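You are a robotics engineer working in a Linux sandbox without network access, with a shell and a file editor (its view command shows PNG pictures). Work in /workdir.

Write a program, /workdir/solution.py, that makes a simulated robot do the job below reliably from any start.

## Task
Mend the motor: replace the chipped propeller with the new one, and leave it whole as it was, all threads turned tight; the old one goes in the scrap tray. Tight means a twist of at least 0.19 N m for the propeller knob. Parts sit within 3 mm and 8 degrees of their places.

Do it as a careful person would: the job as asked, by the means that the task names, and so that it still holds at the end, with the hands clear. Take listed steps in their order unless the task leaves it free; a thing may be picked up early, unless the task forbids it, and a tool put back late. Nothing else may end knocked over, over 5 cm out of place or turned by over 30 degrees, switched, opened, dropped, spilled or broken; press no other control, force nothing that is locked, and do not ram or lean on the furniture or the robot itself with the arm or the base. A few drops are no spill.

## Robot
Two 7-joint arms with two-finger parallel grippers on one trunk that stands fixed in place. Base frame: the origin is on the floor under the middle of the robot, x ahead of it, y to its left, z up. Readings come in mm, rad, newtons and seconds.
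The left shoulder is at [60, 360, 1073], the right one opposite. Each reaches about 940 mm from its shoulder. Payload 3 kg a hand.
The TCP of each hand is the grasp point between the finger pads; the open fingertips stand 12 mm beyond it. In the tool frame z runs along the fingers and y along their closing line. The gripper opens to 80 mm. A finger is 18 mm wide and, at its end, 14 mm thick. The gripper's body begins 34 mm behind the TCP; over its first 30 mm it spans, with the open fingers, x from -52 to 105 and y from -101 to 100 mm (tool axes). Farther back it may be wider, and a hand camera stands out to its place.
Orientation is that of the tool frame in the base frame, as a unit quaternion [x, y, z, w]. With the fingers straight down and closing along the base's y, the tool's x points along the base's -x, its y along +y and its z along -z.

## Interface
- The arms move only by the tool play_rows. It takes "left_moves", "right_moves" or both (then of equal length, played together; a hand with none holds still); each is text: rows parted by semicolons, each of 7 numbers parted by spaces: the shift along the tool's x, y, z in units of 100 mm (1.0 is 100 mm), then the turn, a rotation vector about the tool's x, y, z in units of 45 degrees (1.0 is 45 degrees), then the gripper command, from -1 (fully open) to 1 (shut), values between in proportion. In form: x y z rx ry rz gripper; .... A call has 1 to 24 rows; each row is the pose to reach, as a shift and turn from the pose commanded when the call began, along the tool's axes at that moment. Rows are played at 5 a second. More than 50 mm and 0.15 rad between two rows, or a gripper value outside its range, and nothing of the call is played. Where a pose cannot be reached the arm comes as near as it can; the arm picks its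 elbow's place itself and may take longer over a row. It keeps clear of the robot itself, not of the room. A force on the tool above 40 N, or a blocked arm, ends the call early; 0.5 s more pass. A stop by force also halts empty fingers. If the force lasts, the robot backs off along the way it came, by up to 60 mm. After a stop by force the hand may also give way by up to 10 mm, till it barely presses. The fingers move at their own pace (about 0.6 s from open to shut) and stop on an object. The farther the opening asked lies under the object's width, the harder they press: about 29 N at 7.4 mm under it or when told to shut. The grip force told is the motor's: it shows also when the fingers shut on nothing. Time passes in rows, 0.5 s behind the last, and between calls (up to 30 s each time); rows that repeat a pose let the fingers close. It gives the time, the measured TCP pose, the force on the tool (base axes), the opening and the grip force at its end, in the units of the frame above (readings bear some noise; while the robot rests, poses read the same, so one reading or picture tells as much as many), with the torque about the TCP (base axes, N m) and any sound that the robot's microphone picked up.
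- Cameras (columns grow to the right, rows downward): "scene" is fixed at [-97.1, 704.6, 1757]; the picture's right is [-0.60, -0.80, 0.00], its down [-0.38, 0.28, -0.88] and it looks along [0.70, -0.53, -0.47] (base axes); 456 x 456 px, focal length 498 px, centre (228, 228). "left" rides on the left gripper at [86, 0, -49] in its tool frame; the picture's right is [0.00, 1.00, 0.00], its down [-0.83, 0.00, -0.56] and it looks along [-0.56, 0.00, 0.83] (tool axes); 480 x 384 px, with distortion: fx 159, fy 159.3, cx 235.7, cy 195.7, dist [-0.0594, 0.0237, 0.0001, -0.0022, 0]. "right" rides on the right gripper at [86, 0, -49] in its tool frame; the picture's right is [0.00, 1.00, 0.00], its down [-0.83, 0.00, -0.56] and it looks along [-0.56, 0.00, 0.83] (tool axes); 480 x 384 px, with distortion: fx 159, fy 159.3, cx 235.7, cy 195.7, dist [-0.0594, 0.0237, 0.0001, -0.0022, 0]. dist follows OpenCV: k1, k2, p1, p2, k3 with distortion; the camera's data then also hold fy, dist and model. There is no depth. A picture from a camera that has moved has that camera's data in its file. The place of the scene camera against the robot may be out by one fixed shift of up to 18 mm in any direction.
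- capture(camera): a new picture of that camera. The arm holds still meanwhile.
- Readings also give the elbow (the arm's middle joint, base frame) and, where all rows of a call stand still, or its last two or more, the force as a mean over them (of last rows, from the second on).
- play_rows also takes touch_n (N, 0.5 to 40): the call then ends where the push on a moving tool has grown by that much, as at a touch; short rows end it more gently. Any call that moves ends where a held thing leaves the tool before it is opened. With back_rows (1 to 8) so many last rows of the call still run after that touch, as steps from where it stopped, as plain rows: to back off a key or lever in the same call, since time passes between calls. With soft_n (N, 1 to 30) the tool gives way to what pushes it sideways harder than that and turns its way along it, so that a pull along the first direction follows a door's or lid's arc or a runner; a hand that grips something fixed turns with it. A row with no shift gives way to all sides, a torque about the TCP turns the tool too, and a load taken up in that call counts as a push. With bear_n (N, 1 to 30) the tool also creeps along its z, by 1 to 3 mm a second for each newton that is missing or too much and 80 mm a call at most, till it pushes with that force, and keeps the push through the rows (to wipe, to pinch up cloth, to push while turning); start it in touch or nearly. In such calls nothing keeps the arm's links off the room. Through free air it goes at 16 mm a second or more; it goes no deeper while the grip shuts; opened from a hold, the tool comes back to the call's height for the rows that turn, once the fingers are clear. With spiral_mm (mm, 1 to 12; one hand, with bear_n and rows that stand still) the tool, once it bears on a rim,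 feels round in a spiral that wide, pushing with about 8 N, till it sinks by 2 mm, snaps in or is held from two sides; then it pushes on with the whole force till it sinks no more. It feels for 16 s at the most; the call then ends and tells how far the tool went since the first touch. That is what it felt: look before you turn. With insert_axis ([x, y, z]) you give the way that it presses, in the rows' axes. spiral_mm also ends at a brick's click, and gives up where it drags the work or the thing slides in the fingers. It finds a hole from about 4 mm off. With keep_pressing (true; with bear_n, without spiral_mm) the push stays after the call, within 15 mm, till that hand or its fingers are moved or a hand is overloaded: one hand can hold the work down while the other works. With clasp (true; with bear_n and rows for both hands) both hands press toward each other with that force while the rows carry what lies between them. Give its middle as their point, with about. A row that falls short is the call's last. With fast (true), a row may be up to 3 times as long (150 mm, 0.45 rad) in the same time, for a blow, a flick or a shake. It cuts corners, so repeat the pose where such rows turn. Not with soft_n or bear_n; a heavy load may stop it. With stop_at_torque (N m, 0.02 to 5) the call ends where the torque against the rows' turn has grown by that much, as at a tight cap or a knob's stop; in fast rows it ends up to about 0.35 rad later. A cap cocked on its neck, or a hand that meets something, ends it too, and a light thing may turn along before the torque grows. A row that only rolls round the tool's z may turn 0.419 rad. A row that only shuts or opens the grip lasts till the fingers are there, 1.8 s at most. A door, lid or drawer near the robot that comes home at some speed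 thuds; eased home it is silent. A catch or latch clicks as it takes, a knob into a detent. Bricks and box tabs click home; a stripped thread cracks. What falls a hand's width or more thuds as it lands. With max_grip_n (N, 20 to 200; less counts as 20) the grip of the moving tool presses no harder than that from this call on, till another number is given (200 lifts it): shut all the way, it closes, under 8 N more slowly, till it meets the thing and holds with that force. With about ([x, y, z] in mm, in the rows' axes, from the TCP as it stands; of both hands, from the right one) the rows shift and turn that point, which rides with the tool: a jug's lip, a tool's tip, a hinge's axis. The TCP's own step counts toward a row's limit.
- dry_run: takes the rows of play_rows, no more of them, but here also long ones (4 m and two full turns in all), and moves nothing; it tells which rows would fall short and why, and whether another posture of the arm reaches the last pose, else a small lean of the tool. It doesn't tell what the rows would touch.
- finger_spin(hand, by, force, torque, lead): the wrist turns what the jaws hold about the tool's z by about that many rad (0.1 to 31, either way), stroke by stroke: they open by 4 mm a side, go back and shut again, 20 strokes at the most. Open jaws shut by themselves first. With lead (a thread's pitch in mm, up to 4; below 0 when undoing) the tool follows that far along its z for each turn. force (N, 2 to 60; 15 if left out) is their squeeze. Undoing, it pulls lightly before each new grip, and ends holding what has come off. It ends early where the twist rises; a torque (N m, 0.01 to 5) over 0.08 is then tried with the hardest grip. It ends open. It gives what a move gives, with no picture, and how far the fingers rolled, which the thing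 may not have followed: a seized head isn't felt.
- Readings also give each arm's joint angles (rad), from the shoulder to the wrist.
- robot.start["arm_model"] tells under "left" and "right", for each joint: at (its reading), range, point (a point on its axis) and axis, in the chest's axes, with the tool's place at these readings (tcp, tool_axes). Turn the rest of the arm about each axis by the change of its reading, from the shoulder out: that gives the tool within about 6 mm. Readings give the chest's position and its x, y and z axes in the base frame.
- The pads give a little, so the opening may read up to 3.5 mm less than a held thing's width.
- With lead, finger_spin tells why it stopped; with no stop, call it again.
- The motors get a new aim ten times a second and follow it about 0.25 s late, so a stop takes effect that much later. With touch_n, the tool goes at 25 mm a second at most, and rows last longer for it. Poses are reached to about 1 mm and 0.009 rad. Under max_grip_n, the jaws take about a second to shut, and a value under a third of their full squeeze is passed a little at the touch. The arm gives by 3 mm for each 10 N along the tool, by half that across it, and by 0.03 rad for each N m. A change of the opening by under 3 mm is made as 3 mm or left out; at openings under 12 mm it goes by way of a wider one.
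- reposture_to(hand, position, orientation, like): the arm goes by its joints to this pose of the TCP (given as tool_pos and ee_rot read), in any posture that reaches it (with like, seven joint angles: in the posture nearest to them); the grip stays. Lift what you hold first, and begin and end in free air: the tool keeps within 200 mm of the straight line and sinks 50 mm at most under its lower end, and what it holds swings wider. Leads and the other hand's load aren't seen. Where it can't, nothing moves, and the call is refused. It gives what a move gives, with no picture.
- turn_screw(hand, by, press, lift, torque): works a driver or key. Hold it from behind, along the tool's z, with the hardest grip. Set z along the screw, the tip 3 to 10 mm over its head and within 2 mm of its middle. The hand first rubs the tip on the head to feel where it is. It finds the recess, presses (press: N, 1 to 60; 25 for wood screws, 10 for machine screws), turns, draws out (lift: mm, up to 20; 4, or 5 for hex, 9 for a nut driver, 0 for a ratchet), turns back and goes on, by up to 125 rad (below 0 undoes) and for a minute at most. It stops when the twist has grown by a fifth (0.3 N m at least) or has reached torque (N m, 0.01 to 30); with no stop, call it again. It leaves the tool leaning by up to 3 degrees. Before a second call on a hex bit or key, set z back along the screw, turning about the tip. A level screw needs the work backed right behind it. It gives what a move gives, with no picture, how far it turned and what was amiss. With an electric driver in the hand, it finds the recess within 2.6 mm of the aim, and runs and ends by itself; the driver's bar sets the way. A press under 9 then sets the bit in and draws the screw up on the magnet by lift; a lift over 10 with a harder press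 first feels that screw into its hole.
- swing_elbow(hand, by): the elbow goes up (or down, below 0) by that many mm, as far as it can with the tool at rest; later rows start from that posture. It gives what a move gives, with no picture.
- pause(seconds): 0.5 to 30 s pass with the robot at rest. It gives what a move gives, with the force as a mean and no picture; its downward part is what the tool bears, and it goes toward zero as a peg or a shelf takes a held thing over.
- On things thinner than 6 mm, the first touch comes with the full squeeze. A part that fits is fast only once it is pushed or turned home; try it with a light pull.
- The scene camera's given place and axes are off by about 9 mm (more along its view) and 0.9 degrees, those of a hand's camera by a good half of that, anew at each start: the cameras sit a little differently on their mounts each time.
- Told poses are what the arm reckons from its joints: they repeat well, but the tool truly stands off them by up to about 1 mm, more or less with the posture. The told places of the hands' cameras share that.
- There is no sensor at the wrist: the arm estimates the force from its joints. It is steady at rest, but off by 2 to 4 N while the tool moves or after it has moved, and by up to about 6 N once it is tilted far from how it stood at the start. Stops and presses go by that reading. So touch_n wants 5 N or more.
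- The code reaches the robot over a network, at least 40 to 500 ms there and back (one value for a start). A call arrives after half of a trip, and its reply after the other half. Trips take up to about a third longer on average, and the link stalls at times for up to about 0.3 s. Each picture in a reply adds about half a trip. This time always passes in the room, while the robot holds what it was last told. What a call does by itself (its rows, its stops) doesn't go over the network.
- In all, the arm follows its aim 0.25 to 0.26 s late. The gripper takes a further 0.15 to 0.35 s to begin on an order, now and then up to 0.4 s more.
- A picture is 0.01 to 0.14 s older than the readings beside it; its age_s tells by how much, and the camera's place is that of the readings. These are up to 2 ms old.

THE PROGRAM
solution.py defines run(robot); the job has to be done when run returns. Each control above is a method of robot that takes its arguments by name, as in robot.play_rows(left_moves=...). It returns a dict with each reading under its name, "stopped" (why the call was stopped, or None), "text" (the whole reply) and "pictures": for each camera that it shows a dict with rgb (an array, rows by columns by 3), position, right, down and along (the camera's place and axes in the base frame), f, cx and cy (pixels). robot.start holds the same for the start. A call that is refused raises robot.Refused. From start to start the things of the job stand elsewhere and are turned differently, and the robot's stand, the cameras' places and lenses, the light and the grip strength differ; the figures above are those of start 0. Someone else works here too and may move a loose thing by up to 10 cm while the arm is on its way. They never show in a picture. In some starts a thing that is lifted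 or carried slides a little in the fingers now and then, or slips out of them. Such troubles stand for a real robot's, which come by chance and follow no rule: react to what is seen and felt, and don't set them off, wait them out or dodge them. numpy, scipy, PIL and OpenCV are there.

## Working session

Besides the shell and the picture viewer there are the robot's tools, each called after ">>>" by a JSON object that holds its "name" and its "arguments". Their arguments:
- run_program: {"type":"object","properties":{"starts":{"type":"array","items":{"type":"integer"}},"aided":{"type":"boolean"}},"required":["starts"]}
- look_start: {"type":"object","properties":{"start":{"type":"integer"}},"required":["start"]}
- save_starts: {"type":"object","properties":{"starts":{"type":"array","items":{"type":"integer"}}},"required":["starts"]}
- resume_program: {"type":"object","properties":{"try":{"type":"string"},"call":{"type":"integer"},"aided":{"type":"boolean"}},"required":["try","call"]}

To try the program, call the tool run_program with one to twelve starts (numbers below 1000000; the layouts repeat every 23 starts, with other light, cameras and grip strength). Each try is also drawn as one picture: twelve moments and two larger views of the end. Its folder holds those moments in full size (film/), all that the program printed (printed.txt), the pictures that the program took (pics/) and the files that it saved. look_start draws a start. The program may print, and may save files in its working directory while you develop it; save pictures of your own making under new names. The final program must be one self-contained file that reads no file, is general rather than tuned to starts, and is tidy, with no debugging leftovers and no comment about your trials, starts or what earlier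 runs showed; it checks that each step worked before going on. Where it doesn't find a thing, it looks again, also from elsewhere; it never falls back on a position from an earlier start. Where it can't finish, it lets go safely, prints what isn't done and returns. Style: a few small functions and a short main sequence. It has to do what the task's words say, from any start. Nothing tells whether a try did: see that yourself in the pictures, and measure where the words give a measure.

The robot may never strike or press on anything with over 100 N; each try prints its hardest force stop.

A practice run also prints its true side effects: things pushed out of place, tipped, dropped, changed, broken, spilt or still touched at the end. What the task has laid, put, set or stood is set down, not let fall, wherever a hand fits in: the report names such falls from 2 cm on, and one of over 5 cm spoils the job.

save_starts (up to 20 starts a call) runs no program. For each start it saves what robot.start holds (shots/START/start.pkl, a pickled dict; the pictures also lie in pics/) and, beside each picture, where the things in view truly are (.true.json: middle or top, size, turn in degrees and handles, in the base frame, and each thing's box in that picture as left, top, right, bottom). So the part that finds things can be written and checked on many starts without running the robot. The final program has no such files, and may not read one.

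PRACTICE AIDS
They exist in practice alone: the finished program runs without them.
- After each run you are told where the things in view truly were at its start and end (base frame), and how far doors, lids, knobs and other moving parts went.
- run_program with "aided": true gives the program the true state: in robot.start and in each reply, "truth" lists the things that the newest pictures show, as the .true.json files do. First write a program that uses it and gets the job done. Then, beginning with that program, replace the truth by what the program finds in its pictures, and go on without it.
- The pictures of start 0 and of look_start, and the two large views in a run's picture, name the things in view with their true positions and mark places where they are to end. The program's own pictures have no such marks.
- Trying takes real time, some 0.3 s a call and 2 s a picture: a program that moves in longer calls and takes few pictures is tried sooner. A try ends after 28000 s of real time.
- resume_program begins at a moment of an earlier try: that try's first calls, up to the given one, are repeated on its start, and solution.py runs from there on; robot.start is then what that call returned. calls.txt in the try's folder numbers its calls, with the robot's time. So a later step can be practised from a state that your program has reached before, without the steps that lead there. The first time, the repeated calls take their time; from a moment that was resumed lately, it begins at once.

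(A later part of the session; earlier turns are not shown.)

```bash
cd /workdir && sed -n 1,420p solution.py
```

```text
"""Mend the motor: knob and washer off, propellers swapped, washer on, knob turned tight.

The hand nearer to the motor does the work on it. A propeller whose place that hand can't reach
passes to or from the other hand by way of the bench. A place is a complex number x + iy in the
base frame. Units: mm, degrees, N and N m.
"""
from contextlib import suppress
from dataclasses import dataclass, replace
from typing import NamedTuple

import cv2
import numpy as np
from scipy.optimize import least_squares
from scipy.spatial.transform import Rotation

SHAFT_TIP = 287      # over the bench
OVERHEAD = 340       # height over the bench at which a loaded hand clears everything
FINGERTIP = 12       # beyond the TCP
STIFFNESS = 1.7      # of the arm, N/mm
TWIST = 0.35         # tightening twist: the 0.19 asked, and room for the reading's error
WOOD, GREY, GREEN, RED, UNSEEN = range(5)
HUES = np.array([0.16 - 0.31j, -0.04j, -0.3 - 0.36j, 0.47 - 0.12j])  # log(R/G) + i log(B/G)


class Mishap(Exception):
    """A step went wrong and may be tried again."""


class Stuck(Exception):
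    """The job can't go on."""


# ---------------------------------------------------------------- shapes

class Pose(NamedTuple):
    """At yaw 0 a hand's camera is on the robot's side and its jaws close along y. At pitch 0 the
    fingers point straight down; more pitch raises the camera's side."""
    at: complex
    z: float
    yaw: float = 0
    pitch: float = 0

    def but(self, **changes):
        return self._replace(**changes)

    def up(self, by):
        return self.but(z=self.z + by)

    def back(self, by):
        """Drawn back along the fingers."""
        slant = by * turn(self.pitch)
        return self.but(at=self.at + slant.imag * turn(self.yaw), z=self.z + slant.real)

    def off(self, other):
        return max(abs(a - b) for a, b in zip(self, other))

    def axes(self):
        return Rotation.from_euler("yz", [180 + self.pitch, self.yaw], degrees=True)


def turn(degrees):
    return np.exp(1j * np.radians(degrees))


def grid(half, cell):
    ticks = np.arange(-round(half / cell), round(half / cell) + 1) * cell
    return ticks[:, None] + 1j * ticks


def placed(solids, at, z, yaw):
    """Solids are upright cylinders (place, radius, foot, top); this shifts and turns them."""
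    return [(at + p * turn(yaw), r, z + foot, z + top) for p, r, foot, top in solids]


MOTOR = ([(0, 45, 0, 222), (0, 22, 222, 292), (310 * turn(-65), 36, 0, 112), (530 * turn(-65), 80, 0, 210)]
         + [(50 * turn(a), 38, 0, 62) for a in range(45, 360, 90)]                              # block
         + [(64 * turn(a), 44, 0, 20) for a in range(45, 360, 90)]                              # its foot
         + [(d * turn(115), 10, foot, 196) for d, foot in ((55, 85), (75, 115), (93, 145))]     # fin
         + [(d * turn(-65), 20, 105, 145) for d in range(60, 480, 25)])                         # tube

# The gripper and the right arm's wrist, as balls (place, height, radius) about the TCP.
GRIPPER = ([(1j * y, z, 32 - abs(y) / 14) for y in np.linspace(-81, 81, 7) for z in (62 - abs(y) / 12, 76)]
           + [(1j * y, z, 13) for y in (-46, 46) for z in (0, 20)]
           + [(-86, 58, 30), (-50, 80, 28), (30, 60, 24), (58, 128, 34)]
           + [(0, z, 50) for z in (125, 165, 207, 250)])
WRIST = [(-88, 207, 56), (-88 + 76j, 207, 56), (-160 + 65j, 250, 55), (-240 + 20j, 300, 62)]


@dataclass(eq=False)
class Thing:
    name: str
    colour: int
    outline: callable       # whether a place, in the thing's own axes, lies within it
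    levels: tuple           # heights over its foot at which it has that outline
    solids: list
    radius: float
    height: float
    period: float           # it looks the same after this turn
    grips: tuple = ()       # (TCP's place, tool's yaw, how much shallower than usual, drawback) in its own axes
    width: float = 0        # between the jaws
    hold: float = 0         # TCP over its foot
    seat: float = 0         # its foot over the bench when it is on the shaft
    bore: tuple = ((5, 1),)  # circles round its hole: radius, and weight (above 0 if brighter outside)
    chamfer: float = 0.7    # their depth under its top
    white: bool = False
    at: complex = None
    yaw: float = 0
    on_shaft: bool = False
    proud: float = 0        # how far over its seat it is there
    fallen: bool = False
    upset: bool = False     # on its edge or upside down, after a fall
    on_edge: bool = False

    @property
    def small(self):
        return self.radius < 50

    @property
    def least_width(self):
        return self.height if self.small and self.on_edge else self.width

    def shape(self, on_edge):
        """The thing as it shows, lying flat or standing on its edge."""
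        def outline(p):
            hub = (abs(p.real) < self.width / 2) & (abs(p.imag) < self.height / 2)
            return hub | (abs(p.real) < 0.7 * self.radius) & (abs(p.imag) < 3)
        return replace(self, outline=outline, levels=(8, 22) if self.small else (29,), period=180) if on_edge else self

    def handholds(self):
        """Its grips as it lies. An upset propeller is taken by its foot."""
        if self.small and self.on_edge:
            return [(0, 90, 0, 0), (0, -90, 0, 15), (0, 0, 0, 35), (0, 180, 0, 35)]
        if self.on_edge:
            return [(18j, 90, 0, 0), (18j, -90, 0, 40)]
        if self.upset and not self.small:
            return [(0, 90, 6, 0), (0, -90, 6, 0)]
        return self.grips


def propeller(name):
    def outline(p):
        q = p * np.where(p.real < 0, -1, 1) - (63 - 3.7j)
        return (abs(p) < 29) | (np.hypot(q.real / 37.6, (q.imag + 0.19 * q.real) / 28) < 1)
    solids = [(0, 28, 0, 40)] + [(d * turn(-4), 31, 6, 35) for d in (-70, -52, 52, 70)]
    grips = ([(0, side + skew, 0, abs(skew) / 5) for side in (0, 180) for skew in (0, -30, 30)]
             + [(0, side + skew, 10, 25) for side in (0, 180) for skew in (60, 90, 120)])       # over the blades
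    return Thing(name, GREY, outline, (22,), solids, 102, 40, 180, grips, 54, 33, 223)


def knob():
    grips = [(3 * turn(lobe), lobe + side, 0, 0) for lobe in (0, 120, 240) for side in (-90, 90)]
    return Thing("knob", RED, lambda p: abs(p) < 18 + 3 * np.cos(3 * np.angle(p)), (2, 14), [(0, 21, 0, 16)],
                 21, 16, 120, grips, 35.5, 13.5, 274, ((4.6, 1), (7.7, -1)), 0)


def washer():
    grips = [(0, yaw, 0, 0) for yaw in range(0, 360, 30)]
    return Thing("washer", GREY, lambda p: abs(p) < 16, (1, 9), [(0, 16, 0, 10)], 16, 10, 1, grips, 30.7, 13.5, 263)


def tray():
    rim = ([complex(x, y) for x in range(-126, 127, 18) for y in (-66, 66)]
           + [complex(x, y) for x in (-126, 126) for y in range(-48, 49, 16)])
    return Thing("scrap tray", GREEN, lambda p: (abs(p.real) < 129) & (abs(p.imag) < 69), (2, 26),
                 [(p, 6, 0, 28) for p in rim], 148, 28, 180)


def card():
    """The instruction card, which leans back; its outline is a strip along its lower edge."""
    posts = [(complex(x, y), 20, 0, 1.4 * x + 40) for x in range(0, 161, 32) for y in range(-272, 273, 32)]
    return Thing("card", GREY, lambda p: (abs(p.real) < 20) & (abs(p.imag) < 210), (0,), posts, 212, 265, 360,
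                 white=True)


# ---------------------------------------------------------------- seeing

def project(picture, mount, at, z):
    """Pixels of points, with the camera's told place and axes corrected by mount."""
    told = np.column_stack([picture["right"], picture["down"], picture["along"]])
    points = np.stack(np.broadcast_arrays(np.real(at), np.imag(at), z), -1)
    local = ((points - picture["position"]) @ told - mount[:3]) @ Rotation.from_rotvec(mount[3:]).as_matrix()
    depth = np.maximum(local[..., 2], np.hypot(local[..., 0], local[..., 1]) / 3 + 1e-6)
    x, y = local[..., 0] / depth, local[..., 1] / depth
    k1, k2, p1, p2, k3 = picture.get("dist", np.zeros(5))
    r = x * x + y * y
    gain = 1 + r * (k1 + r * (k2 + r * k3)) + 2 * (p1 * y + p2 * x)
    return np.stack([(x * gain + p2 * r) * picture["f"] + picture["cx"],
                     (y * gain + p1 * r) * picture.get("fy", picture["f"]) + picture["cy"]], -1)


def colour_cast(hues):
    """The shift that brings many hues both to the bench's wood and to grey; the wood sets it exactly."""
    casts = grid(0.33, 0.03).reshape(-1, 1)
    wood, grey = ((abs(hues - casts - HUES[colour]) < 0.09).mean(1) for colour in (WOOD, GREY))
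    cast = casts[np.argmax((wood + 0.005) * grey), 0]
    for window in (0.1, 0.08, 0.08):
        wood = abs(hues - cast - HUES[WOOD]) < window
        if wood.mean() > 0.02:
            cast = hues[wood].mean() - HUES[WOOD]
    return cast


class Photo:
    """A hand camera's picture, its pixels sorted by hue."""

    def __init__(self, picture, mount, blade_in_view):
        self.picture, self.mount = picture, mount
        light = np.log(cv2.blur(np.float32(picture["rgb"]), (3, 3)) + 8)
        hue = light[..., 0] - light[..., 1] + 1j * (light[..., 2] - light[..., 1])
        row, column = np.indices(hue.shape)
        aside = abs(column - picture["cx"])
        gripper = (row > 305) | (row > 230) & (aside > 48)
        hue -= colour_cast(hue[::6, ::6].ravel())
        self.colours = np.uint8(abs(hue[..., None] - HUES).argmin(-1))
        for red in cv2.findContours(np.uint8(self.colours == RED), cv2.RETR_EXTERNAL, cv2.CHAIN_APPROX_SIMPLE)[0]:
            cv2.fillConvexPoly(self.colours, cv2.convexHull(red), RED)      # over brass and glare
        self.colours[gripper | blade_in_view & (aside < 100) & (self.colours == GREY)] = UNSEEN
        self.bare = np.uint8((abs(hue - HUES[WOOD]) < 0.13) & ~gripper)
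        self.dark = light[..., 1] < cv2.mean(light, self.bare)[1]

    def past(self, solids, white):
        """The colours, with the grey that these solids account for counted as unseen."""
        colours = self.colours.copy()
        colours[self.dark & white] = WOOD       # dark grey is no part of a white thing
        for at, radius, foot, top in solids:
            rims = project(self.picture, self.mount, at + radius * turn(np.arange(0, 360, 30)), [[foot], [top]])
            cv2.fillConvexPoly(colours, cv2.convexHull(np.int32(rims.reshape(-1, 2))), UNSEEN)
        return np.where(self.colours == GREY, colours, self.colours)

    def plan(self, layer, area, z, smooth=cv2.INTER_NEAREST):
        """A layer of the picture, laid out over an area of places at the height z."""
        pixels = np.float32(project(self.picture, self.mount, area, z))
        return cv2.remap(layer, pixels, None, smooth, borderValue=UNSEEN)

    def shading(self, area, z):
        green = self.plan(np.float32(self.picture["rgb"][..., 1]), area, z, cv2.INTER_CUBIC)
        return np.log(np.maximum(green, 0) + 20)

    def slot(self, part, z):
        """How plainly the slot in a propeller's foot shows at the height z, towards its own -y and +y."""
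        dents = np.diff(blur(self.shading(part.at + grid(17, 1)[8:-8] * turn(part.yaw), z), 1.2), 2, axis=0).max(0)
        return dents[:5].mean(), dents[-5:].mean()


def blur(layer, cells):
    return cv2.GaussianBlur(layer, (0, 0), cells)


def best(fits):
    return max(fits, key=lambda fit: fit[0])


def match_outline(photos, thing, near, foot, span, cell, yaws=(0,), others=()):
    """Where the thing's outline fits best within span of near: (score up to 1, place, yaw).

    Of several photos, two have to agree; in the rest the thing may be hidden."""
    fringe = min(thing.radius / 15, 5)
    size = thing.radius + fringe + 12
    area, fits = near + grid(span + size, cell), []
    colours = np.stack([[photo.plan(layer, area, foot + level) for level in thing.levels]
                        for photo in photos for layer in [photo.past(others, thing.white)]], -1)
    same, other = (colours == thing.colour).all(0), ((colours != thing.colour) & (colours != UNSEEN)).any(0)
    votes, seen = np.float32(same) - other, np.float32(same | other)

    def mean(mask):
        kernel = np.float32(mask / mask.sum())
        return np.atleast_3d(cv2.filter2D(votes, -1, kernel) / np.maximum(cv2.filter2D(seen, -1, kernel), 0.3) ** 0.7)

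    for yaw in yaws:
        out = cell * cv2.distanceTransform(np.uint8(~thing.outline(grid(size, cell) / turn(yaw))), cv2.DIST_L2, 5)
        inside, around = mean(out == 0), mean((out > fringe) & (out <= fringe + 11))
        two = np.sort((inside - around) / 2 - abs(inside + around) / 4)[..., -2:]
        score = 0.75 * two[..., 0] + 0.25 * two[..., -1] - 2 * (abs(area - near) > span)
        fits.append((score.max(), area.flat[score.argmax()], yaw))
    return best(fits)


def match_bore(photo, part, near, z, span=9):
    """Where the circles round the part's hole fit best, its top being at z: (score, place)."""
    cell = 0.2
    area, patch = near + grid(span + 10, cell), grid(10, cell) + 1e-6
    slope = np.array(np.gradient(blur(photo.shading(area, z - part.chamfer), 2), cell))
    slope /= np.sqrt(np.hypot(*slope) + 0.02)
    rings = sum(weight * np.exp(-4 * (abs(patch) - radius) ** 2) for radius, weight in part.bore) / abs(patch)
    kernel = rings / abs(rings).sum() * patch / abs(patch)
    score = cv2.filter2D(slope[0], -1, kernel.real) + cv2.filter2D(slope[1], -1, kernel.imag)
    score[abs(area - near) > span] = -1
    return score.max(), area.flat[score.argmax()]


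def match_blades(photos, at, foot, yaw):
    """A propeller's exact yaw, near the one given, from the edges of its twisted blades."""
    yaws, rim, score = yaw + np.arange(-12, 12, 0.25), turn(np.arange(-125, 126, 5)), 0
    for photo in photos:
        grey = blur(np.float32(photo.colours == GREY) + np.float32(photo.colours == UNSEEN) / 2, 1)
        for margin in (-2, 2):
            edge = 63 - 3.7j + (36.6 + margin) * (1 - 0.19j) * rim.real + 1j * (28 + margin) * rim.imag
            for side in (-1, 1):
                area, z = at + side * edge * turn(yaws[:, None]), foot + 23.6 + 17 * np.angle(edge)
                score -= margin * np.minimum(photo.plan(grey, area, z, cv2.INTER_LINEAR), 1).mean(1)
    return yaws[score.argmax()]


# ---------------------------------------------------------------- moving

class Hand:
    def __init__(self, robot, side):
        self.robot, self.side, self.reply = robot, side, robot.start
        self.sign = 1 if side == "left" else -1
        self.shoulder = complex(*robot.start["arm_model"][side]["point"][0][:2])
        self.opening = 80
        self.aim = self.axes = None     # as commanded: the rows count from here
        self.aim_as_read()
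        self.mount = np.zeros(6)        # how the camera sits off its told place and axes
        self.sights = []                # (photo, pixel of the knob's middle), to work that out from
        self.load = None
        self.offset, self.twist = 0, 0  # the load's place and yaw in the hand
        self.hole = 0                   # where its hole showed when it was taken

    def read(self, name):
        return self.reply[f"{self.side}_{name}"]

    @property
    def pose(self):
        x, y, z = self.read("tool_pos")
        yaw, pitch, _ = (Rotation.from_quat(self.read("ee_rot")) * Pose(0, 0).axes()).as_euler("ZYX", degrees=True)
        return Pose(complex(x, y), z, self.unwrap(yaw, complex(x, y)), 5 * round(pitch / 5))

    def aim_as_read(self, sag=0):
        self.aim, self.axes = self.pose.up(-sag), Rotation.from_quat(self.read("ee_rot"))

    def bearing(self, at):
        return np.degrees(np.angle(at - self.shoulder))

    def easy_yaw(self, at):
        """The middle of the wrist's range, which spans a good 150 degrees either way."""
        return self.bearing(at) - 45 * self.sign

    def unwrap(self, yaw, at):
        return (yaw - self.easy_yaw(at) + 180) % 360 - 180 + self.easy_yaw(at)

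    def yaws(self, at, first, period):
        """Those of the yaws first + k * period that the wrist allows, the nearest first."""
        yaws, now = self.unwrap(first + np.arange(0, 360, period), at), self.aim.yaw
        return sorted(yaws[abs(yaws - self.easy_yaw(at)) < 145], key=lambda yaw: abs(yaw - now))

    def reaches(self, pose, spare=0):
        """Whether the wrist, 207 mm behind the TCP and 88 mm off the tool's axis, is within the arm's length."""
        level = (self.shoulder - pose.at) / turn(pose.yaw)
        side = complex(level.real, self.reply["chest position"][2] - pose.z) * turn(pose.pitch)
        return np.hypot(np.hypot(side.real, level.imag) - 88, side.imag - 207) < 712 - spare

    def nearest(self, pose):
        while not self.reaches(pose):
            pose = pose.but(at=pose.at - 2 * turn(self.bearing(pose.at)))
        return pose

    def line(self, start, end, step):
        """Poses from start (left out) to end, at most step and 7.5 degrees apart; leaning ones kept in reach."""
        way = Pose(*(b - a for a, b in zip(start, end)))
        count = int(max(np.hypot(abs(way.at), way.z) / step, np.hypot(way.yaw, way.pitch) / 7.5)) + 1
        poses = (Pose(*(a + w * i / count for a, w in zip(start, way))) for i in range(1, count))
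        return [self.nearest(pose) if pose.pitch else pose for pose in poses] + [end]

    def balls(self, pose):
        """Places, heights and radii of balls that stand for the wrist, the gripper and the load."""
        swing = turn(self.bearing(pose.at) - pose.yaw)
        p, z, r = np.array([(complex(p.real, -self.sign * p.imag) * swing, z, r) for p, z, r in WRIST] + GRIPPER).T
        side = (p.real + 1j * z) / turn(pose.pitch)
        balls = np.array([side.real + 1j * p.imag, side.imag, r])
        if self.load:
            p, r, foot, top = np.array(placed(self.load.solids, self.offset, -self.load.hold, self.twist)).T
            balls = np.c_[balls, [p, (foot + top) / 2, r]]
        return pose.at + balls[0] * turn(pose.yaw), pose.z + balls[1], balls[2]

    def holds(self, part):
        return part.least_width - 4 < self.read("width") < part.width + 6 and self.read("grasp_force") > 8

    def play(self, rows, **options):
        """Play rows (shift in mm, turn in degrees, in the tool's axes); whether they were cut short."""
        text = "; ".join(" ".join(f"{value:.5f}" for value in (*np.divide(row[:3], 100), *np.divide(row[3:], 45),
                                                               1 - self.opening / 40)) for row in rows)
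        self.reply = self.robot.play_rows(**{f"{self.side}_moves": text}, **options)
        cut_short = bool(self.reply["stopped"]) or "out of reach" in self.reply["text"]
        if cut_short or "spiral_mm" in options:
            self.aim_as_read()
        elif "about" in options:
            self.aim_as_read(self.read("force")[2] / STIFFNESS * ("bear_n" in options))
        if self.load and not self.holds(self.load):
            part, self.load = self.load, None
            part.fallen = True
            raise Mishap(f"the {part.name} slipped out of the fingers")
        return cut_short

    def push(self, goal, step, **options):
        """Aim along a line to a pose, which a thing may keep the tool from; whether it was cut short."""
        poses = self.line(self.aim, goal, step)
        for first in range(0, len(poses), 22):
            batch, start, back = poses[first:first + 22], self.aim, self.axes.inv()
            rows = [(*back.apply([(pose.at - start.at).real, (pose.at - start.at).imag, pose.z - start.z]),
                     *(back * pose.axes()).as_rotvec(degrees=True)) for pose in [start] + batch]
            self.aim, self.axes = batch[-1], batch[-1].axes()
            if self.play(rows if np.linalg.norm(rows[0]) > 1 else rows[1:], **options):
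                return True
        return False

    def move(self, goal, step=18, within=1.5):
        """Go through free air to a pose, and make sure of being there."""
        for _ in range(4):
            self.push(goal, step)
            if self.reply["stopped"]:
                raise Mishap(f"the {self.side} hand was {self.reply['stopped']}")
            if self.pose.off(goal) < within:
                return
            self.aim_as_read()
        if self.pose.off(goal) > 4:
            raise Mishap(f"the {self.side} hand fell short")

    def rise(self, z, step=18):
        if self.pose.z < z - 2:
```

```bash
cd /workdir && sed -n 420,760p solution.py
```

```text
        if self.pose.z < z - 2:
            self.move(self.nearest(self.aim.but(z=z)), step, within=3)

    def unwind(self):
        """Joints 1 and 3 may wind against each other until their range runs out; undo that, in free air."""
        first, _, third, *rest = self.read("joint angles")
        if abs(first) > 1.1:
            with suppress(self.robot.Refused):
                self.reply = self.robot.reposture_to(hand=self.side, position=self.read("tool_pos"),
                                                     orientation=self.read("ee_rot"), like=[first + third, 0, 0, *rest])
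            self.aim_as_read()

    def feel(self, z, force=7):
        """Go down towards z until something bears the hand; the height at which it stands."""
        for _ in range(4):
            before = self.pose.z
            stopped = self.push(self.aim.but(z=z), 3.5, touch_n=force)
            if not stopped or not z + 2 < self.pose.z < before - 1:
                break
        height = self.pose.z
        if height > self.aim.z + 2:
            self.push(self.aim.but(z=height), 5)
        return height

    def anchored(self):
        """Whether the load resists a light pull."""
        z = self.pose.z
        self.push(self.aim.but(z=z + 8), 2)
        risen = self.pose.z - z
        self.push(self.aim.but(z=z), 2)
        return risen < 2.5

    def jaws(self, opening):
        if opening != self.opening:
            self.opening = opening
            self.play([np.zeros(6)] * 2)

    def grasp(self, part):
        self.jaws(part.least_width - (3 if part.small else 8))
        if not self.holds(part):
            raise Mishap(f"the fingers missed the {part.name}")
        pose = self.pose
        self.load, self.offset, self.twist = part, (part.at - pose.at) / turn(pose.yaw), part.yaw - pose.yaw

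    def release(self):
        """Open the jaws a little, note where the load stays, and draw the fingers off it."""
        part, pose, self.load = self.load, self.pose, None
        part.at, part.yaw = pose.at + self.offset * turn(pose.yaw), pose.yaw + self.twist
        self.jaws(part.width + 16)
        self.move(self.nearest(self.aim.but(z=pose.z).back(40)), 10, within=3)

    def roll(self, degrees, rows, **options):
        """Turn the load clockwise about its own axis; why that stopped, if it did."""
        self.play([(0, 0, 0, 0, 0, degrees * i / rows) for i in range(1, rows + 1)],
                  about=[float(-self.offset.real), float(self.offset.imag), 0], **options)
        return self.reply["stopped"] or ""

    def spin(self, turns, **options):
        """Turn the knob on its 1 mm thread, stroke by stroke; why that stopped, if it did."""
        self.reply = self.robot.finger_spin(hand=self.side, by=2 * np.pi * turns, force=30,
                                            lead=float(np.sign(turns)), **options)
        self.aim_as_read()
        self.load, self.opening = None, 0 if self.read("grasp_force") > 8 else min(self.read("width"), 80)
        return self.reply["stopped"] or ""

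    def look(self):
        picture = self.robot.capture(camera=self.side)["pictures"][self.side]
        return Photo(picture, self.mount, self.load is not None and not self.load.small)


# ---------------------------------------------------------------- the work place

class Bench:
    """The hands, and what is known of the bench and the things on it."""

    def __init__(self, robot):
        self.hands = self.worker, self.helper = Hand(robot, "left"), Hand(robot, "right")
        self.knob, self.washer, self.tray, self.card = knob(), washer(), tray(), card()
        self.old, self.new = propeller("chipped propeller"), propeller("new propeller")
        self.loose = [self.tray, self.new, self.old, self.knob, self.washer]
        self.z = self.shaft = None              # the top's height and the motor's place
        self.yaw = self.lobe = 0                # the motor's turn, and the knob's as it was at first
        self.area = self.room = None            # places on the top, and the bare wood round each
        self.floor = []                         # discs along the top's front edge, which cover the grey floor

    def foot(self, thing):
        return self.z + (thing.seat + thing.proud) * thing.on_shaft

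    def on_card(self, at):
        """Whether a place lies behind the card's lower edge: what shows there is only a picture."""
        local = (at - self.card.at) / turn(self.card.yaw)
        return local.real > 0 and abs(local.imag) < self.card.radius

    def solids(self, *but):
        """All that stands on the bench, but for some things."""
        solids = placed(MOTOR, self.shaft, self.z, self.yaw)
        for thing in [self.card] + self.loose:
            if thing.at is not None and thing not in (*but, self.worker.load, self.helper.load):
                solids += placed(thing.solids, thing.at, self.foot(thing), thing.yaw)
        return solids

    def clearance(self, hand, poses, rise=0, but=None):
        """For each pose, the gap between all else and the hand with its load, swept up by rise."""
        at, z, radius = np.array([hand.balls(pose) for pose in poses]).transpose(1, 0, 2)[..., None]
        place, girth, foot, top = np.array(self.solids(but)).T
        aside, over = abs(at - place) - girth.real, np.maximum(z.real - top.real, foot.real - z.real - rise)
        gaps = np.hypot(np.maximum(aside, 0), np.maximum(over, 0)) - radius.real
        return np.minimum(gaps.min((1, 2)), (z - radius).real[:, :len(WRIST)].min((1, 2)) - self.z)


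def way_up(bench, hand, pose, height):
    """The clearest way from a pose to a height over the bench: aside if need be, then up."""
    ways = []
    for shift in [0] + [far * turn(angle) for far in (30, 70) for angle in range(0, 360, 45)]:
        low = hand.nearest(pose.but(at=pose.at + shift))
        high = hand.nearest(low.but(z=max(pose.z, bench.z + height)))
        gaps = np.minimum(bench.clearance(hand, hand.line(pose, low, 15) + hand.line(low, high, 20)), 20)
        ways.append((gaps.min() + gaps.mean() - abs(shift) / 10, [low, high]))
        if gaps.min() == 20:
            break
    return best(ways)[1]


def travel(bench, hand, goal, within=1.5):
    """Go to a pose by the lowest way that is clear; only near its ends may it be cramped."""
    for height in (0, 110, OVERHEAD):
        way = way_up(bench, hand, hand.aim, height) + way_up(bench, hand, goal, height)[::-1] + [goal]
        gaps = bench.clearance(hand, sum((hand.line(a, b, 15) for a, b in zip([hand.aim] + way, way)), [hand.aim]))
        ramp = np.arange(len(gaps)) - 5
        if all(gaps > np.minimum(gaps[0] + ramp, gaps[-1] + ramp[::-1]).clip(max=20)):
            break
    for via in way:
        rising = via.z > hand.aim.z and abs(via.at - hand.aim.at) < 20
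        overhead = min(via.z, hand.aim.z) > bench.z + OVERHEAD - 5
        step = 36 if (rising or overhead) and not hand.aim.pitch else 18
        if via.off(hand.aim) > 0.3:
            hand.move(via, step, within if via == goal else 4)


def park(hand, z):
    """Take a hand up to z and out of the other's way."""
    at = hand.shoulder + 330 + 190j * hand.sign
    if abs(hand.pose.at - at) > 20:
        hand.rise(z)
        hand.move(Pose(at, z + 90), 36, within=4)


def stand_back(bench, hand):
    if hand.pose.z < bench.z + OVERHEAD:
        travel(bench, hand, way_up(bench, hand, hand.aim, OVERHEAD)[1], within=4)
    park(hand, bench.z + OVERHEAD)


# ---------------------------------------------------------------- finding things

def spot_motor(bench):
    """Find the knob roughly, where the lines of sight of both hands to a red spot meet."""
    for ahead, aside, z in ((580, 0, 1235), (540, 130, 1270), (540, -130, 1270), (650, 0, 1200)):
        for hand in sorted(bench.hands, key=lambda hand: hand.sign * (hand.pose.at.imag - aside)):
            hand.move(Pose(complex(ahead, aside + 230 * hand.sign), z), 36, within=4)
        photos, area, fits = [hand.look() for hand in bench.hands], complex(ahead + 150, aside) + grid(330, 3), []
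        for height in range(950, 1120, 6):
            reds = [np.float32(photo.plan(photo.colours, area, height) == RED) for photo in photos]
            score = np.min([blur(red, 4) - 1.5 * blur(red, 14) for red in reds], 0)
            fits.append((score.max(), area.flat[score.argmax()], height))
        score, at, height = best(fits)
        if score > 0.35:
            bench.shaft, bench.z = at, height - bench.knob.seat
            bench.worker, bench.helper = sorted(bench.hands, key=lambda hand: abs(at - hand.shoulder))
            return
    raise Stuck("the motor's knob is not to be seen")


def knob_top(bench):
    return bench.z + bench.knob.seat + bench.knob.height


def sight_knob(bench, hand, views, doubt):
    """Sight the knob's brass ring from views (height over it, turn of the wrist); in how many it showed."""
    part, before = bench.knob, len(hand.sights)
    for height, swing in views:
        top = knob_top(bench)
        hand.move(hand.nearest(Pose(bench.shaft, top + height, hand.easy_yaw(bench.shaft) + swing * hand.sign)),
                  36, within=4)
        photo = hand.look()
        score, at, z = best((*match_bore(photo, part, match_outline([photo], part, bench.shaft, z - 16, 50, 1.5)[1],
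                                         z, 14), z) for z in top + np.linspace(-1.5, 1.5, 7) * doubt)
        if score > 0.25:
            hand.sights.append((photo, project(photo.picture, hand.mount, at, z)))
            bench.shaft, bench.z = fit_camera(bench, hand, (15, 15, doubt))
    return len(hand.sights) - before


def fit_camera(bench, hand, doubt):
    """Fit the camera's mount, and the ring's position within doubt, to the hand's sights of it."""
    guess = np.r_[bench.shaft.real, bench.shaft.imag, knob_top(bench), np.zeros(6)]
    scale = np.r_[doubt, [4] * 3, [0.008] * 3]

    def misfit(steps):
        x, y, z, *mount = guess + steps * scale
        return np.concatenate([steps] + [(project(photo.picture, mount, complex(x, y), z) - pixel) / 0.4
                                         for photo, pixel in hand.sights])

    x, y, z, *hand.mount[:] = guess + least_squares(misfit, np.zeros(9), loss="soft_l1", f_scale=2).x * scale
    return complex(x, y), z - bench.knob.seat - bench.knob.height


def measure_shaft(bench):
    """Measure the shaft's place, and its height by touch; on the way, set both cameras true."""
    worker, helper = bench.worker, bench.helper
    park(worker, bench.z + OVERHEAD + 30)
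    sight_knob(bench, helper, [(110, 45), (90, 125), (70, -30), (100, -75), (70, -115)], 15)
    park(helper, bench.z + OVERHEAD + 30)
    if sight_knob(bench, worker, [(130, 45), (70, 135), (70, 45), (70, -45)], 8) < 3:
        raise Stuck("the knob's ring is not to be made out")
    worker.jaws(8)
    worker.move(worker.aim.but(at=bench.shaft, z=knob_top(bench) + 45))
    touch = worker.feel(knob_top(bench) - 25) - FINGERTIP
    if abs(touch - knob_top(bench)) > 28:
        raise Stuck("the knob isn't felt where it was seen")
    bench.z += touch - knob_top(bench)
    worker.rise(touch + 32)
    worker.jaws(80)
    sight_knob(bench, worker, [(32, -45), (32, -135), (32, 45), (32, 135)], 0.05)
    fit_camera(bench, helper, (1, 1, 1))


def locate(bench, photos, thing, near, span, fallen=False):
    """Look for a thing on the bench within span of near, and note how it lies; whether it is there."""
    others, fits = bench.solids(thing, bench.tray) + bench.floor, []
    for on_edge in (False, True) if fallen else (thing.on_edge,):
        shape = thing.shape(on_edge)
        step = shape.period / 12
        _, at, yaw = match_outline(photos, shape, near, bench.z, span, 2.5 if thing.small else 5,
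                                   thing.yaw + np.arange(-6 * step, 6 * step, max(step, 1)), others)
        score, at, yaw = match_outline(photos, shape, at, bench.z, 8, thing.radius / 70,
                                       yaw + np.arange(-step, step), others)
        fits.append((score - 0.15 * (on_edge and not thing.small), at, yaw, on_edge))    # a blade looks like a hub
    score, at, yaw, on_edge = best(fits)
    if score < (0.48 if thing.colour == GREY and len(photos) > 1 else 0.35) or bench.on_card(at):
        return False
    thing.at, thing.yaw, thing.on_edge, thing.upset = at, yaw, on_edge, on_edge
    return True


def inspect(bench, hand, part):
    """Look at a part on the bench from close by, and note its exact pose; whether it is there."""
    hand.jaws(80)
    photo, top = hand.look(), bench.z + part.height
    score, at = match_bore(photo, part, part.at, top, 16)
    if score < 0.3:
        if not locate(bench, [photo], part, part.at, 130):
            return False
    else:
        locate(bench, [photo], part, at, 0)
        part.at, part.yaw = at, part.yaw if part.small else match_blades([photo], at, bench.z, part.yaw)
    if part is bench.knob:      # only its top has the brass ring
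        part.upset |= match_bore(photo, replace(part, bore=part.bore[1:]), part.at, top, 2)[0] < 0.25
    elif part is bench.new:
        part.upset |= min(photo.slot(part, top)) > 0.05
    return True


def lookouts(bench, hand):
    """Yield photos of the bench from one place overhead after another."""
    for shift in (-130 + 170j, -130 - 170j, -260, -60 + 380j, 60 + 120j, 60 - 120j, -260 - 250j):
        at = bench.shaft + complex(shift.real, shift.imag * hand.sign) * turn(bench.yaw)
        travel(bench, hand, hand.nearest(Pose(at, bench.z + OVERHEAD + 40)), within=4)
        hand.unwind()
        if not hand.load:
            hand.jaws(80)
        yield hand.look()


def look_down(bench, hand, at, height):
    """A photo from straight above a place, from that height if there is room."""
    poses = [Pose(at + 86 * turn(yaw), bench.z + height, yaw) for yaw in hand.yaws(at, 0, 30)]
    gaps = bench.clearance(hand, poses, OVERHEAD)
    clear = [pose for pose, gap in zip(poses, gaps) if gap > 20 and hand.reaches(pose)]
    travel(bench, hand, clear[0] if clear else hand.nearest(Pose(at + 60, bench.z + OVERHEAD)), within=4)
    return hand.look()


def see_landing(bench, hand, part):
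    """See whether a fallen part stands on its edge; a propeller's own y is then made to point to its foot."""
    photo = look_down(bench, hand, part.at, 130 if part.small else OVERHEAD)
    locate(bench, [photo], part, part.at, part.radius, fallen=True)
    if part.on_edge and not part.small:
        part.yaw += 180 * np.argmin(look_down(bench, hand, part.at, 110).slot(part, bench.z + part.width))


def map_bench(bench, photos):
    """Note the room on the bench's bare wood, its front edge, and where the card stands behind the motor."""
    bench.area = bench.shaft + grid(600, 5)[60:190] * turn(bench.yaw)
    wood = np.array([cv2.medianBlur(photo.plan(photo.bare, bench.area, bench.z), 3) == 1 for photo in photos])
    wood = wood.any(0) & (wood.all(0).mean(1, keepdims=True) > 0.25)
    bench.room = 5 * cv2.distanceTransform(np.pad(np.uint8(wood), 1), cv2.DIST_L2, 5)[1:-1, 1:-1]
    bench.floor = [(at - 150 * turn(bench.yaw), 150, bench.z, bench.z) for at in bench.area[wood.any(1).argmax(), ::6]]
    near, yaws = bench.shaft + (170 + 230j) * turn(bench.yaw), bench.yaw + np.arange(-30, 31, 3)
    photo = min(photos, key=lambda photo: abs(complex(*photo.picture["position"][:2]) - near))
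    _, bench.card.at, bench.card.yaw = match_outline([photo], bench.card, near, bench.z, 100, 5, yaws,
                                                     bench.solids(bench.card))


def survey(bench, hand, *wanted):
    """See the bench afresh from overhead, and look on from elsewhere for the things wanted."""
    views = lookouts(bench, hand)
    photos = [next(views), next(views)]
    map_bench(bench, photos)
    for thing in bench.loose:
        if not thing.on_shaft and thing not in wanted:
            any(locate(bench, photos, thing, thing.at, span) for span in (0, 130))
    for thing in wanted:
        while not locate(bench, photos, thing, bench.shaft, 600, thing.fallen):
            photos.append(next(views, None))
            if photos[-1] is None:
                raise Stuck(f"the {thing.name} is not to be found")
        if thing.fallen:
            see_landing(bench, hand, thing)


# ---------------------------------------------------------------- taking and setting down

def best_grip(bench, hand, part, at, yaw, pitches=(0, -25, -15, 15, 30, 40, 50)):
    """The hand's best grip on the part if it lay so: (merit, pose), or no pose if none has room.

    A plumb grip is best, but an upset part is taken leaning, to be tipped the farther."""
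    grips, wish = [], -5 if part.on_edge else -25 if part.upset else 0
    for pitch in (0,) if part.on_shaft else {wish, *pitches}:
        for offset, twist, shallow, drawback in part.handholds():
            for tool_yaw in hand.yaws(at, yaw + twist, 360):
                pose = Pose(at + offset * turn(yaw) + pitch / 9 * turn(tool_yaw),
                            bench.foot(part) + part.hold + shallow + abs(pitch) / 9, tool_yaw, pitch)
                if hand.reaches(pose):
                    lean = abs(pitch - wish) ** (0.75 if part.upset else 0.5)
                    cost = drawback + abs(tool_yaw - hand.aim.yaw) / 60 + 2.5 * lean
                    grips.append((cost, pose))
    gaps = bench.clearance(hand, [pose for _, pose in grips], 40, but=part) if grips else []
    return best([(-100, None)] + [(min(gap, 20) - cost, pose) for gap, (cost, pose) in zip(gaps, grips)
                                  if gap > -4 or part.on_shaft])
```

```bash
cd /workdir && sed -n 760,1080p solution.py
```

```text
def choose_hand(bench, part, taker, failed):
    """The hand that is to take a part: the taker if it can, unless it keeps failing. The other stands back."""
    def merit(hand):
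        return best_grip(bench, hand, part, part.at, part.yaw)[0] + 12 * (hand is taker) - 2 * failed.count(hand) ** 2
    chosen, other = (bench.worker, bench.helper) if part.on_shaft else sorted(bench.hands, key=merit, reverse=True)
    stand_back(bench, other)
    return chosen


def hover(bench, hand, part):
    """Bring the hand to stand over its best grip on a part; that grip."""
    grip = best_grip(bench, hand, part, part.at, part.yaw)[1]
    if not grip:
        raise Mishap(f"the {hand.side} hand can't get at the {part.name}")
    travel(bench, hand, grip.up(40))
    return grip


def approach(bench, hand, part):
    """Go to a part on the bench, until a close look shows it where it was expected."""
    for _ in range(5):
        if part.on_edge:
            return
        hover(bench, hand, part)
        expected = part.at
        if not inspect(bench, hand, part):
            survey(bench, hand, part)
        elif abs(part.at - expected) < 8:
            return
    raise Mishap(f"the {part.name} isn't where it was seen")


def grip_part(bench, hand, part):
    """Lower the open fingers round a part and shut them; whether they stand plumb and at full depth."""
    grip = hover(bench, hand, part)
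    hand.jaws(part.width + 17)
    depth = hand.feel(grip.z)
    hand.grasp(part)
    return depth < bench.foot(part) + part.hold + 2.5 and not grip.pitch


def see_hole(hand):
    """Where the load's hole lies in the hand."""
    part, pose = hand.load, hand.pose
    score, bore = match_bore(hand.look(), part, pose.at, pose.z - part.hold + part.height, 12)
    if score < 0.2:
        raise Mishap(f"the {part.name} sits askew in the fingers")
    return (bore - pose.at) / turn(pose.yaw)


def take(bench, hand, part):
    """Draw a part off the shaft, or lift it off the bench; whether it is held well enough to be put."""
    if part.on_shaft:
        square = grip_part(bench, hand, part) and part is bench.old
        if part is bench.knob and hand.anchored():
            if not any("come off" in hand.spin(-4) for _ in range(7)):
                raise Stuck("the knob doesn't come off")
            hand.grasp(part)
        hand.rise(bench.z + SHAFT_TIP + part.hold + 14, 5)
        part.on_shaft = False
    else:
        approach(bench, hand, part)
        square = grip_part(bench, hand, part) and not part.upset
        if square:
            hand.hole = see_hole(hand)
            hand.offset = complex(hand.offset.real, hand.hole.imag)     # the jaws shift it along their line
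        hand.rise(hand.pose.z + 40, 10)
    return square


def set_down(hand, z):
    """Lower the load until it is borne with the TCP near z, and let go."""
    part, over = hand.load, hand.feel(z - 8) - z
    if over > (12 if part.small else 30 if part.upset else 17):
        raise Mishap(f"something is in the way of the {part.name}")
    if over < -5 and not part.upset:
        raise Mishap(f"nothing bears the {part.name}")
    hand.release()


def free_pose(bench, hand, taker, z, pitch):
    """A pose that sets the load on bare wood, near by but well off the edge, with room for the taker to grip it."""
    part, choice = hand.load, (-np.inf, None)
    places, room = bench.area[::3, ::3].ravel(), bench.room[::3, ::3].ravel()
    astray = (places - bench.shaft) / turn(bench.yaw) - (-90 + 150j * hand.sign if hand is taker else -160)
    merits = 3 * room.clip(max=70) + 2 * (astray.real + 45).clip(max=0) - abs(astray) ** 1.5 / 12
    options = [(merit - abs(yaw - hand.aim.yaw) / 2, Pose(at, z, yaw, pitch))
               for at, free, merit in zip(places, room, merits)
               if free > 33 + 30 * part.upset and all(arm.reaches(Pose(at, bench.z), spare=15) for arm in (hand, taker))
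               for yaw in hand.yaws(at, bench.yaw + 90 - hand.twist, 30)]
    for merit, pose in sorted(options, key=lambda option: -option[0]):
        stations = [pose, pose.back(40), pose.but(pitch=0)]
        if merit > choice[0] and all(map(hand.reaches, stations)):
            ends = placed(part.solids, pose.at, 0, pose.yaw + hand.twist)
            gap = min(19, *bench.clearance(hand, stations, OVERHEAD),
                      *(room[abs(places - end[0]).argmin()] - 28 for end in ends))
            if gap > 2:
                gap = min(gap, best_grip(bench, taker, part, pose.at, pose.yaw + hand.twist, (0,))[0] + 4)
            if gap > 2:
                choice = best([choice, (merit - (23 - gap) ** 2, pose)])
    return choice[1]


def set_aside(bench, hand, taker):
    """Set the load on the bench; one that is upset is tipped over as it goes down."""
    part = hand.load
    height, pitch = (26, 55) if part.upset else (part.hold + abs(hand.aim.pitch) / 9, hand.aim.pitch)
    pose = free_pose(bench, hand, taker, bench.z + height, pitch)
    if not pose:
        raise Stuck(f"there is no free place for the {part.name}")
    travel(bench, hand, pose.up(45))
    set_down(hand, pose.z)
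    if part.upset:
        part.yaw = pose.yaw - 90    # so that the next tip goes on the same way


def over_tray(bench, hand):
    """Bring the held propeller lengthwise over the tray; whether the tray is seen to be there."""
    box, z = bench.tray, bench.z + 4 + hand.load.hold
    costs, poses = zip(*[((abs(shift) + abs(skew)) / 3, hand.nearest(Pose(box.at + shift * turn(box.yaw), z, yaw)))
                         for shift in grid(14, 7).flat for skew in (-10, 0, 10)
                         for yaw in hand.yaws(box.at, box.yaw + 4 + skew - hand.twist, 180)])
    travel(bench, hand, poses[np.argmax(bench.clearance(hand, poses, 50, but=box).clip(max=15) - costs)].up(60))
    photo, local = hand.look(), grid(130, 3)
    area, inner = hand.pose.at + local * turn(box.yaw), box.outline(1.25 * local)
    colours, bare = (photo.plan(layer, area, bench.z + 14)[inner] for layer in (photo.colours, photo.bare))
    return sum(colours == GREEN) > 10 * sum(bare == 1)


def lay_in_tray(bench, hand):
    box, part = bench.tray, hand.load
    if not over_tray(bench, hand):
        survey(bench, hand, box)
        over_tray(bench, hand)
    set_down(hand, bench.z + 4 + part.hold)
    survey(bench, hand, box)
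    ends = (part.at + np.array([-85, 85]) * turn(part.yaw) - box.at) / turn(box.yaw)
    if not box.outline(ends).all():
        raise Mishap(f"the {part.name} doesn't lie within the tray")


# ---------------------------------------------------------------- work on the shaft

def probe(bench, part, force=7):
    """Press on the part, a finger either side of the shaft, and note how proud it is; whether it is home."""
    hand, top = bench.worker, bench.z + part.seat + part.height + FINGERTIP
    hand.move(hand.aim.but(at=bench.shaft))
    hand.jaws(17)
    part.at, part.proud = bench.shaft, hand.feel(top - 4 - force / STIFFNESS, force) - top
    part.on_shaft = part.proud > -4
    hand.rise(max(hand.pose.z, bench.z + SHAFT_TIP) + 30, 10)
    return abs(part.proud) < 1.8


def onto_shaft(bench, hand, yaw, force):
    """Lower the load's hole onto the shaft, feeling round for it if it bears; the TCP's height when home."""
    part = hand.load
    home, over = bench.z + part.seat + part.hold, Pose(bench.shaft, bench.z + SHAFT_TIP + 12 + part.hold, yaw)
    travel(bench, hand, over.but(z=bench.z + OVERHEAD))
    shift = see_hole(hand) - hand.hole
    if abs(shift) > 5:
        raise Mishap(f"the {part.name} has slid in the fingers")
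    hand.offset += shift - shift.real / 2       # a slide downward looks like one towards the camera
    hand.move(over.but(at=bench.shaft - hand.offset * turn(yaw)))
    if hand.feel(home - 6) > home + 8:
        hand.play([np.zeros(6)] * 5, bear_n=force, spiral_mm=4)
    hand.offset = (bench.shaft - hand.pose.at) / turn(hand.pose.yaw)
    return home


def slide_on(bench, hand, yaw, force):
    """Push the load down the shaft, let go and press on it; whether it is home."""
    part, home = hand.load, onto_shaft(bench, hand, yaw, force)
    if hand.pose.z > home + 7 and hand.feel(home - 22, 37) > home + 10:
        raise Mishap(f"the {part.name} doesn't go down the shaft")
    hand.release()
    return probe(bench, part, force + 4)


def fit_washer(bench, hand):
    if not slide_on(bench, hand, hand.yaws(bench.shaft, hand.aim.yaw, 30)[0], 8):
        raise Mishap("the washer isn't on its seat")


def fit_propeller(bench, hand):
    """Fit it turned as the old one was; if it rests on the drive pin, turn it by steps until it drops."""
    part, swings = hand.load, [4, -8, 12, -16, 20, -24]
    home = slide_on(bench, hand, hand.yaws(bench.shaft, bench.yaw - 90 - hand.twist, 180)[0], 28)
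    while not home:
        if not (swings and part.on_shaft):
            raise Mishap(f"the {part.name} isn't on its seat")
        grip_part(bench, hand, part)
        hand.roll(swings.pop(0), 10, stop_at_torque=0.7)
        hand.release()
        home = probe(bench, part, 32)


def start_knob(bench, hand):
    """Set the knob on the shaft and turn it, without letting go, until it resists a pull."""
    onto_shaft(bench, hand, max(hand.yaws(bench.shaft, bench.lobe - hand.twist, 120)), 8)
    hand.roll(min(240, hand.pose.yaw - hand.easy_yaw(bench.shaft) + 150), 22, bear_n=6)
    if not hand.anchored():
        raise Mishap("the knob hasn't taken the thread")
    hand.release()


def fit_knob(bench, hand):
    """Start the knob and run it down; feel that it is on its seat, and try its twist with a fresh grip."""
    part = hand.load
    start_knob(bench, hand)
    for _ in range(4):
        home = probe(bench, part)
        hand.jaws(80)
        part.yaw = match_outline([hand.look()], part, part.at, bench.foot(part), 2, 0.4, range(0, 120, 2))[2]
        grip_part(bench, hand, part)
        if home and "torque" in hand.roll(12, 24, stop_at_torque=TWIST):
            return hand.release()
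        any(hand.spin(4, torque=TWIST) for _ in range(5))
        hand.rise(knob_top(bench) + 30, 10)
    raise Mishap("the knob doesn't come tight on its seat")


# ---------------------------------------------------------------- the job

def recover(bench, hand, part, taker):
    """After a mishap, get the hand empty and clear, and find out where the part is."""
    over_motor = abs(hand.pose.at - bench.shaft) < 15
    if hand.load and over_motor and hand.anchored():
        hand.release()
    if not hand.load:
        hand.jaws(max(hand.opening, part.width + 17))
    hand.rise(bench.z + (OVERHEAD if over_motor else part.hold + 45), 6)
    if hand.load:
        part.on_shaft, bench.room = False, np.minimum(bench.room, abs(bench.area - hand.pose.at))
        set_aside(bench, hand, taker)
    elif over_motor and hand is bench.worker:
        probe(bench, part)
    if not part.on_shaft:
        survey(bench, hand, part)


def bring(bench, part, put=None, taker=None):
    """Take a part and have the taker put it, or just set it aside; after a mishap, begin from where it is."""
    hand, taker, failed = bench.worker, taker or bench.worker, []
    for _ in range(16):
        try:
            if failed:
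                recover(bench, hand, part, taker)
            hand = choose_hand(bench, part, taker, failed)
            if take(bench, hand, part) and put and hand is taker:
                return put(bench, hand)
            set_aside(bench, hand, taker)
            failed = []
            if part.upset:
                survey(bench, hand, part)
            elif not put:
                return
        except Mishap as mishap:
            failed.append(hand)
            print(f"Trying again: {mishap}.")
    raise Stuck(f"too many tries with the {part.name}")


def find_things(bench):
    spot_motor(bench)
    measure_shaft(bench)
    photos = [photo for photo, _ in bench.worker.sights]
    for part in (bench.knob, bench.washer, bench.old):
        part.at, part.on_shaft = bench.shaft, True
        yaws = range(-part.period, 0)
        part.yaw = match_outline(photos, part, part.at, bench.foot(part), 0, part.radius / 80, yaws)[2]
    bench.old.yaw = match_blades(photos, bench.shaft, bench.foot(bench.old), bench.old.yaw)
    bench.yaw, bench.lobe = bench.old.yaw + 90, bench.knob.yaw
    survey(bench, bench.worker, bench.tray, bench.new)


def scrap_propeller(bench):
    taker = bench.worker
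    if not taker.reaches(Pose(bench.tray.at, bench.z)):
        taker = min(bench.hands, key=lambda hand: abs(bench.tray.at - hand.shoulder))
    bring(bench, bench.old, lay_in_tray, taker)


def let_go(bench):
    """Set down whatever is still held, and take both hands clear."""
    for hand in sorted(bench.hands, key=lambda hand: hand.load is None):
        for _ in range(2):
            try:
                if hand.load:
                    recover(bench, hand, hand.load, hand)
                hand.jaws(max(hand.opening, 72))
                stand_back(bench, hand)
                break
            except (Mishap, Stuck, hand.robot.Refused) as trouble:
                print(f"While clearing the {hand.side} hand: {trouble}.")


def run(robot):
    bench = Bench(robot)
    steps = [("find the things", find_things),
             ("take the knob off", bring, bench.knob),
             ("take the washer off", bring, bench.washer),
             ("scrap the chipped propeller", scrap_propeller),
             ("fit the new propeller", bring, bench.new, fit_propeller),
             ("put the washer back", bring, bench.washer, fit_washer),
             ("screw the knob on tight", bring, bench.knob, fit_knob)]
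    try:
        while steps:
            name, step, *arguments = steps[0]
            step(bench, *arguments)
            print(f"Done: {name}.")
            del steps[0]
    except (Mishap, Stuck, robot.Refused) as trouble:
        print(f"Stopped: {trouble}. Not done: {', '.join(step[0] for step in steps)}.")
    if bench.z is not None:
        let_go(bench)
```

```bash
cd /workdir && for s in 163 171; do echo == $s; cat runs/049_start$s/printed.txt; ls runs/049_start$s; ls runs/049_start$s/pics | wc -l; wc -l runs/049_start$s/calls.txt; done; cat t2.sh; head -c 1500 runs/049_start171/calls.txt
```

```text
== 163
Done: find the things.
Done: take the knob off.
Done: take the washer off.
Done: scrap the chipped propeller.
Trying again: the new propeller slipped out of the fingers.
Trying again: the fingers missed the new propeller.
Trying again: the right hand was stopped in row 2 (right hand): the force on the tool passed its limit at 40 N (the readings are from after the stop); the commanded pose is now the measured one.
Trying again: the new propeller slipped out of the fingers.
Done: fit the new propeller.
Trying again: the washer slipped out of the fingers.
Done: put the washer back.
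Done: screw the knob on tight.
calls.txt
film
film.png
pics
printed.txt
solution.py
132
357 runs/049_start163/calls.txt
== 171
Done: find the things.
Done: take the knob off.
Trying again: the washer slipped out of the fingers.
Trying again: the fingers missed the washer.
Trying again: the fingers missed the washer.
Stopped: the washer is not to be found. Not done: take the washer off, scrap the chipped propeller, fit the new propeller, put the washer back, screw the knob on tight.
calls.txt
film
film.png
pics
printed.txt
solution.py
76
128 runs/049_start171/calls.txt
grep -v -e 'lookouts' -e 'locate scrap' -e 'locate chipped' -e 'locate knob' -e 'locate washer' -e look_down -e capture runs/$1/trace.txt | sed -e 's/F \[[^]]*\] Tz [-0-9.]* //' -e 's/\.0\([],]\)/\1/g' -e 's/new propeller//' | cut -c1-140 | grep -e '>' -e '##' -e 'set_down' -e 'grip_part.*touch' | head -${2:-40}
1 1.6 s play_rows
2 2.8 s play_rows
3 2.9 s capture
4 3.2 s capture
5 6.4 s play_rows
6 8.7 s play_rows
7 8.9 s capture
8 12.0 s play_rows
9 12.2 s capture
10 17.3 s play_rows
11 17.4 s capture
12 19.5 s play_rows
13 19.7 s capture
14 21.8 s play_rows
15 22.0 s capture
16 23.1 s play_rows
17 28.2 s play_rows
18 29.6 s play_rows
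19 34.5 s play_rows
20 34.7 s capture
21 39.0 s play_rows
22 39.3 s capture
23 43.0 s play_rows
24 43.1 s capture
25 46.6 s play_rows
26 46.8 s capture
27 49.1 s play_rows
28 50.2 s play_rows
29 53.5 s play_rows
30 54.8 s play_rows
31 55.9 s play_rows
32 58.0 s play_rows
33 59.0 s play_rows
34 59.1 s capture
35 62.7 s play_rows
36 62.9 s capture
37 68.2 s play_rows
38 69.5 s play_rows
39 69.7 s capture
40 73.2 s play_rows
41 73.4 s capture
42 106.7 s play_rows
43 107.0 s capture
44 109.9 s play_rows
45 110.1 s capture
46 114.4 s play_rows
47 114.5 s capture
48 120.1 s play_rows
49 121.6 s play_rows
50 124.7 s play_rows
51 126.4 s play_rows
52 127.9 s play_rows
53 129.6 s play_rows
54 193.1 s finger_spin
55 257.8 s finger_spin
56 319.4 s finger_spin
57 321.0 s play_rows
58 322.3 s play_rows
59 323.7 s play_rows
60 326.0 s play_rows
61 329.9 s play_rows
62 333.7 s play_rows
63 335.0 s play_rows
64 336.6 s play_rows
65 338.3 s play_rows
66 340.6 s play_rows
67 342.7 s play_rows
68 343.8 s play_rows
69 344.7 s play_rows
70 345.8 s play_rows
71 348.9 s play_rows
72 350.4 s play_rows
73 352.6 s play_rows
74 354.3 s play_rows
75 356.0 s play_rows
76 357.1 s p
```

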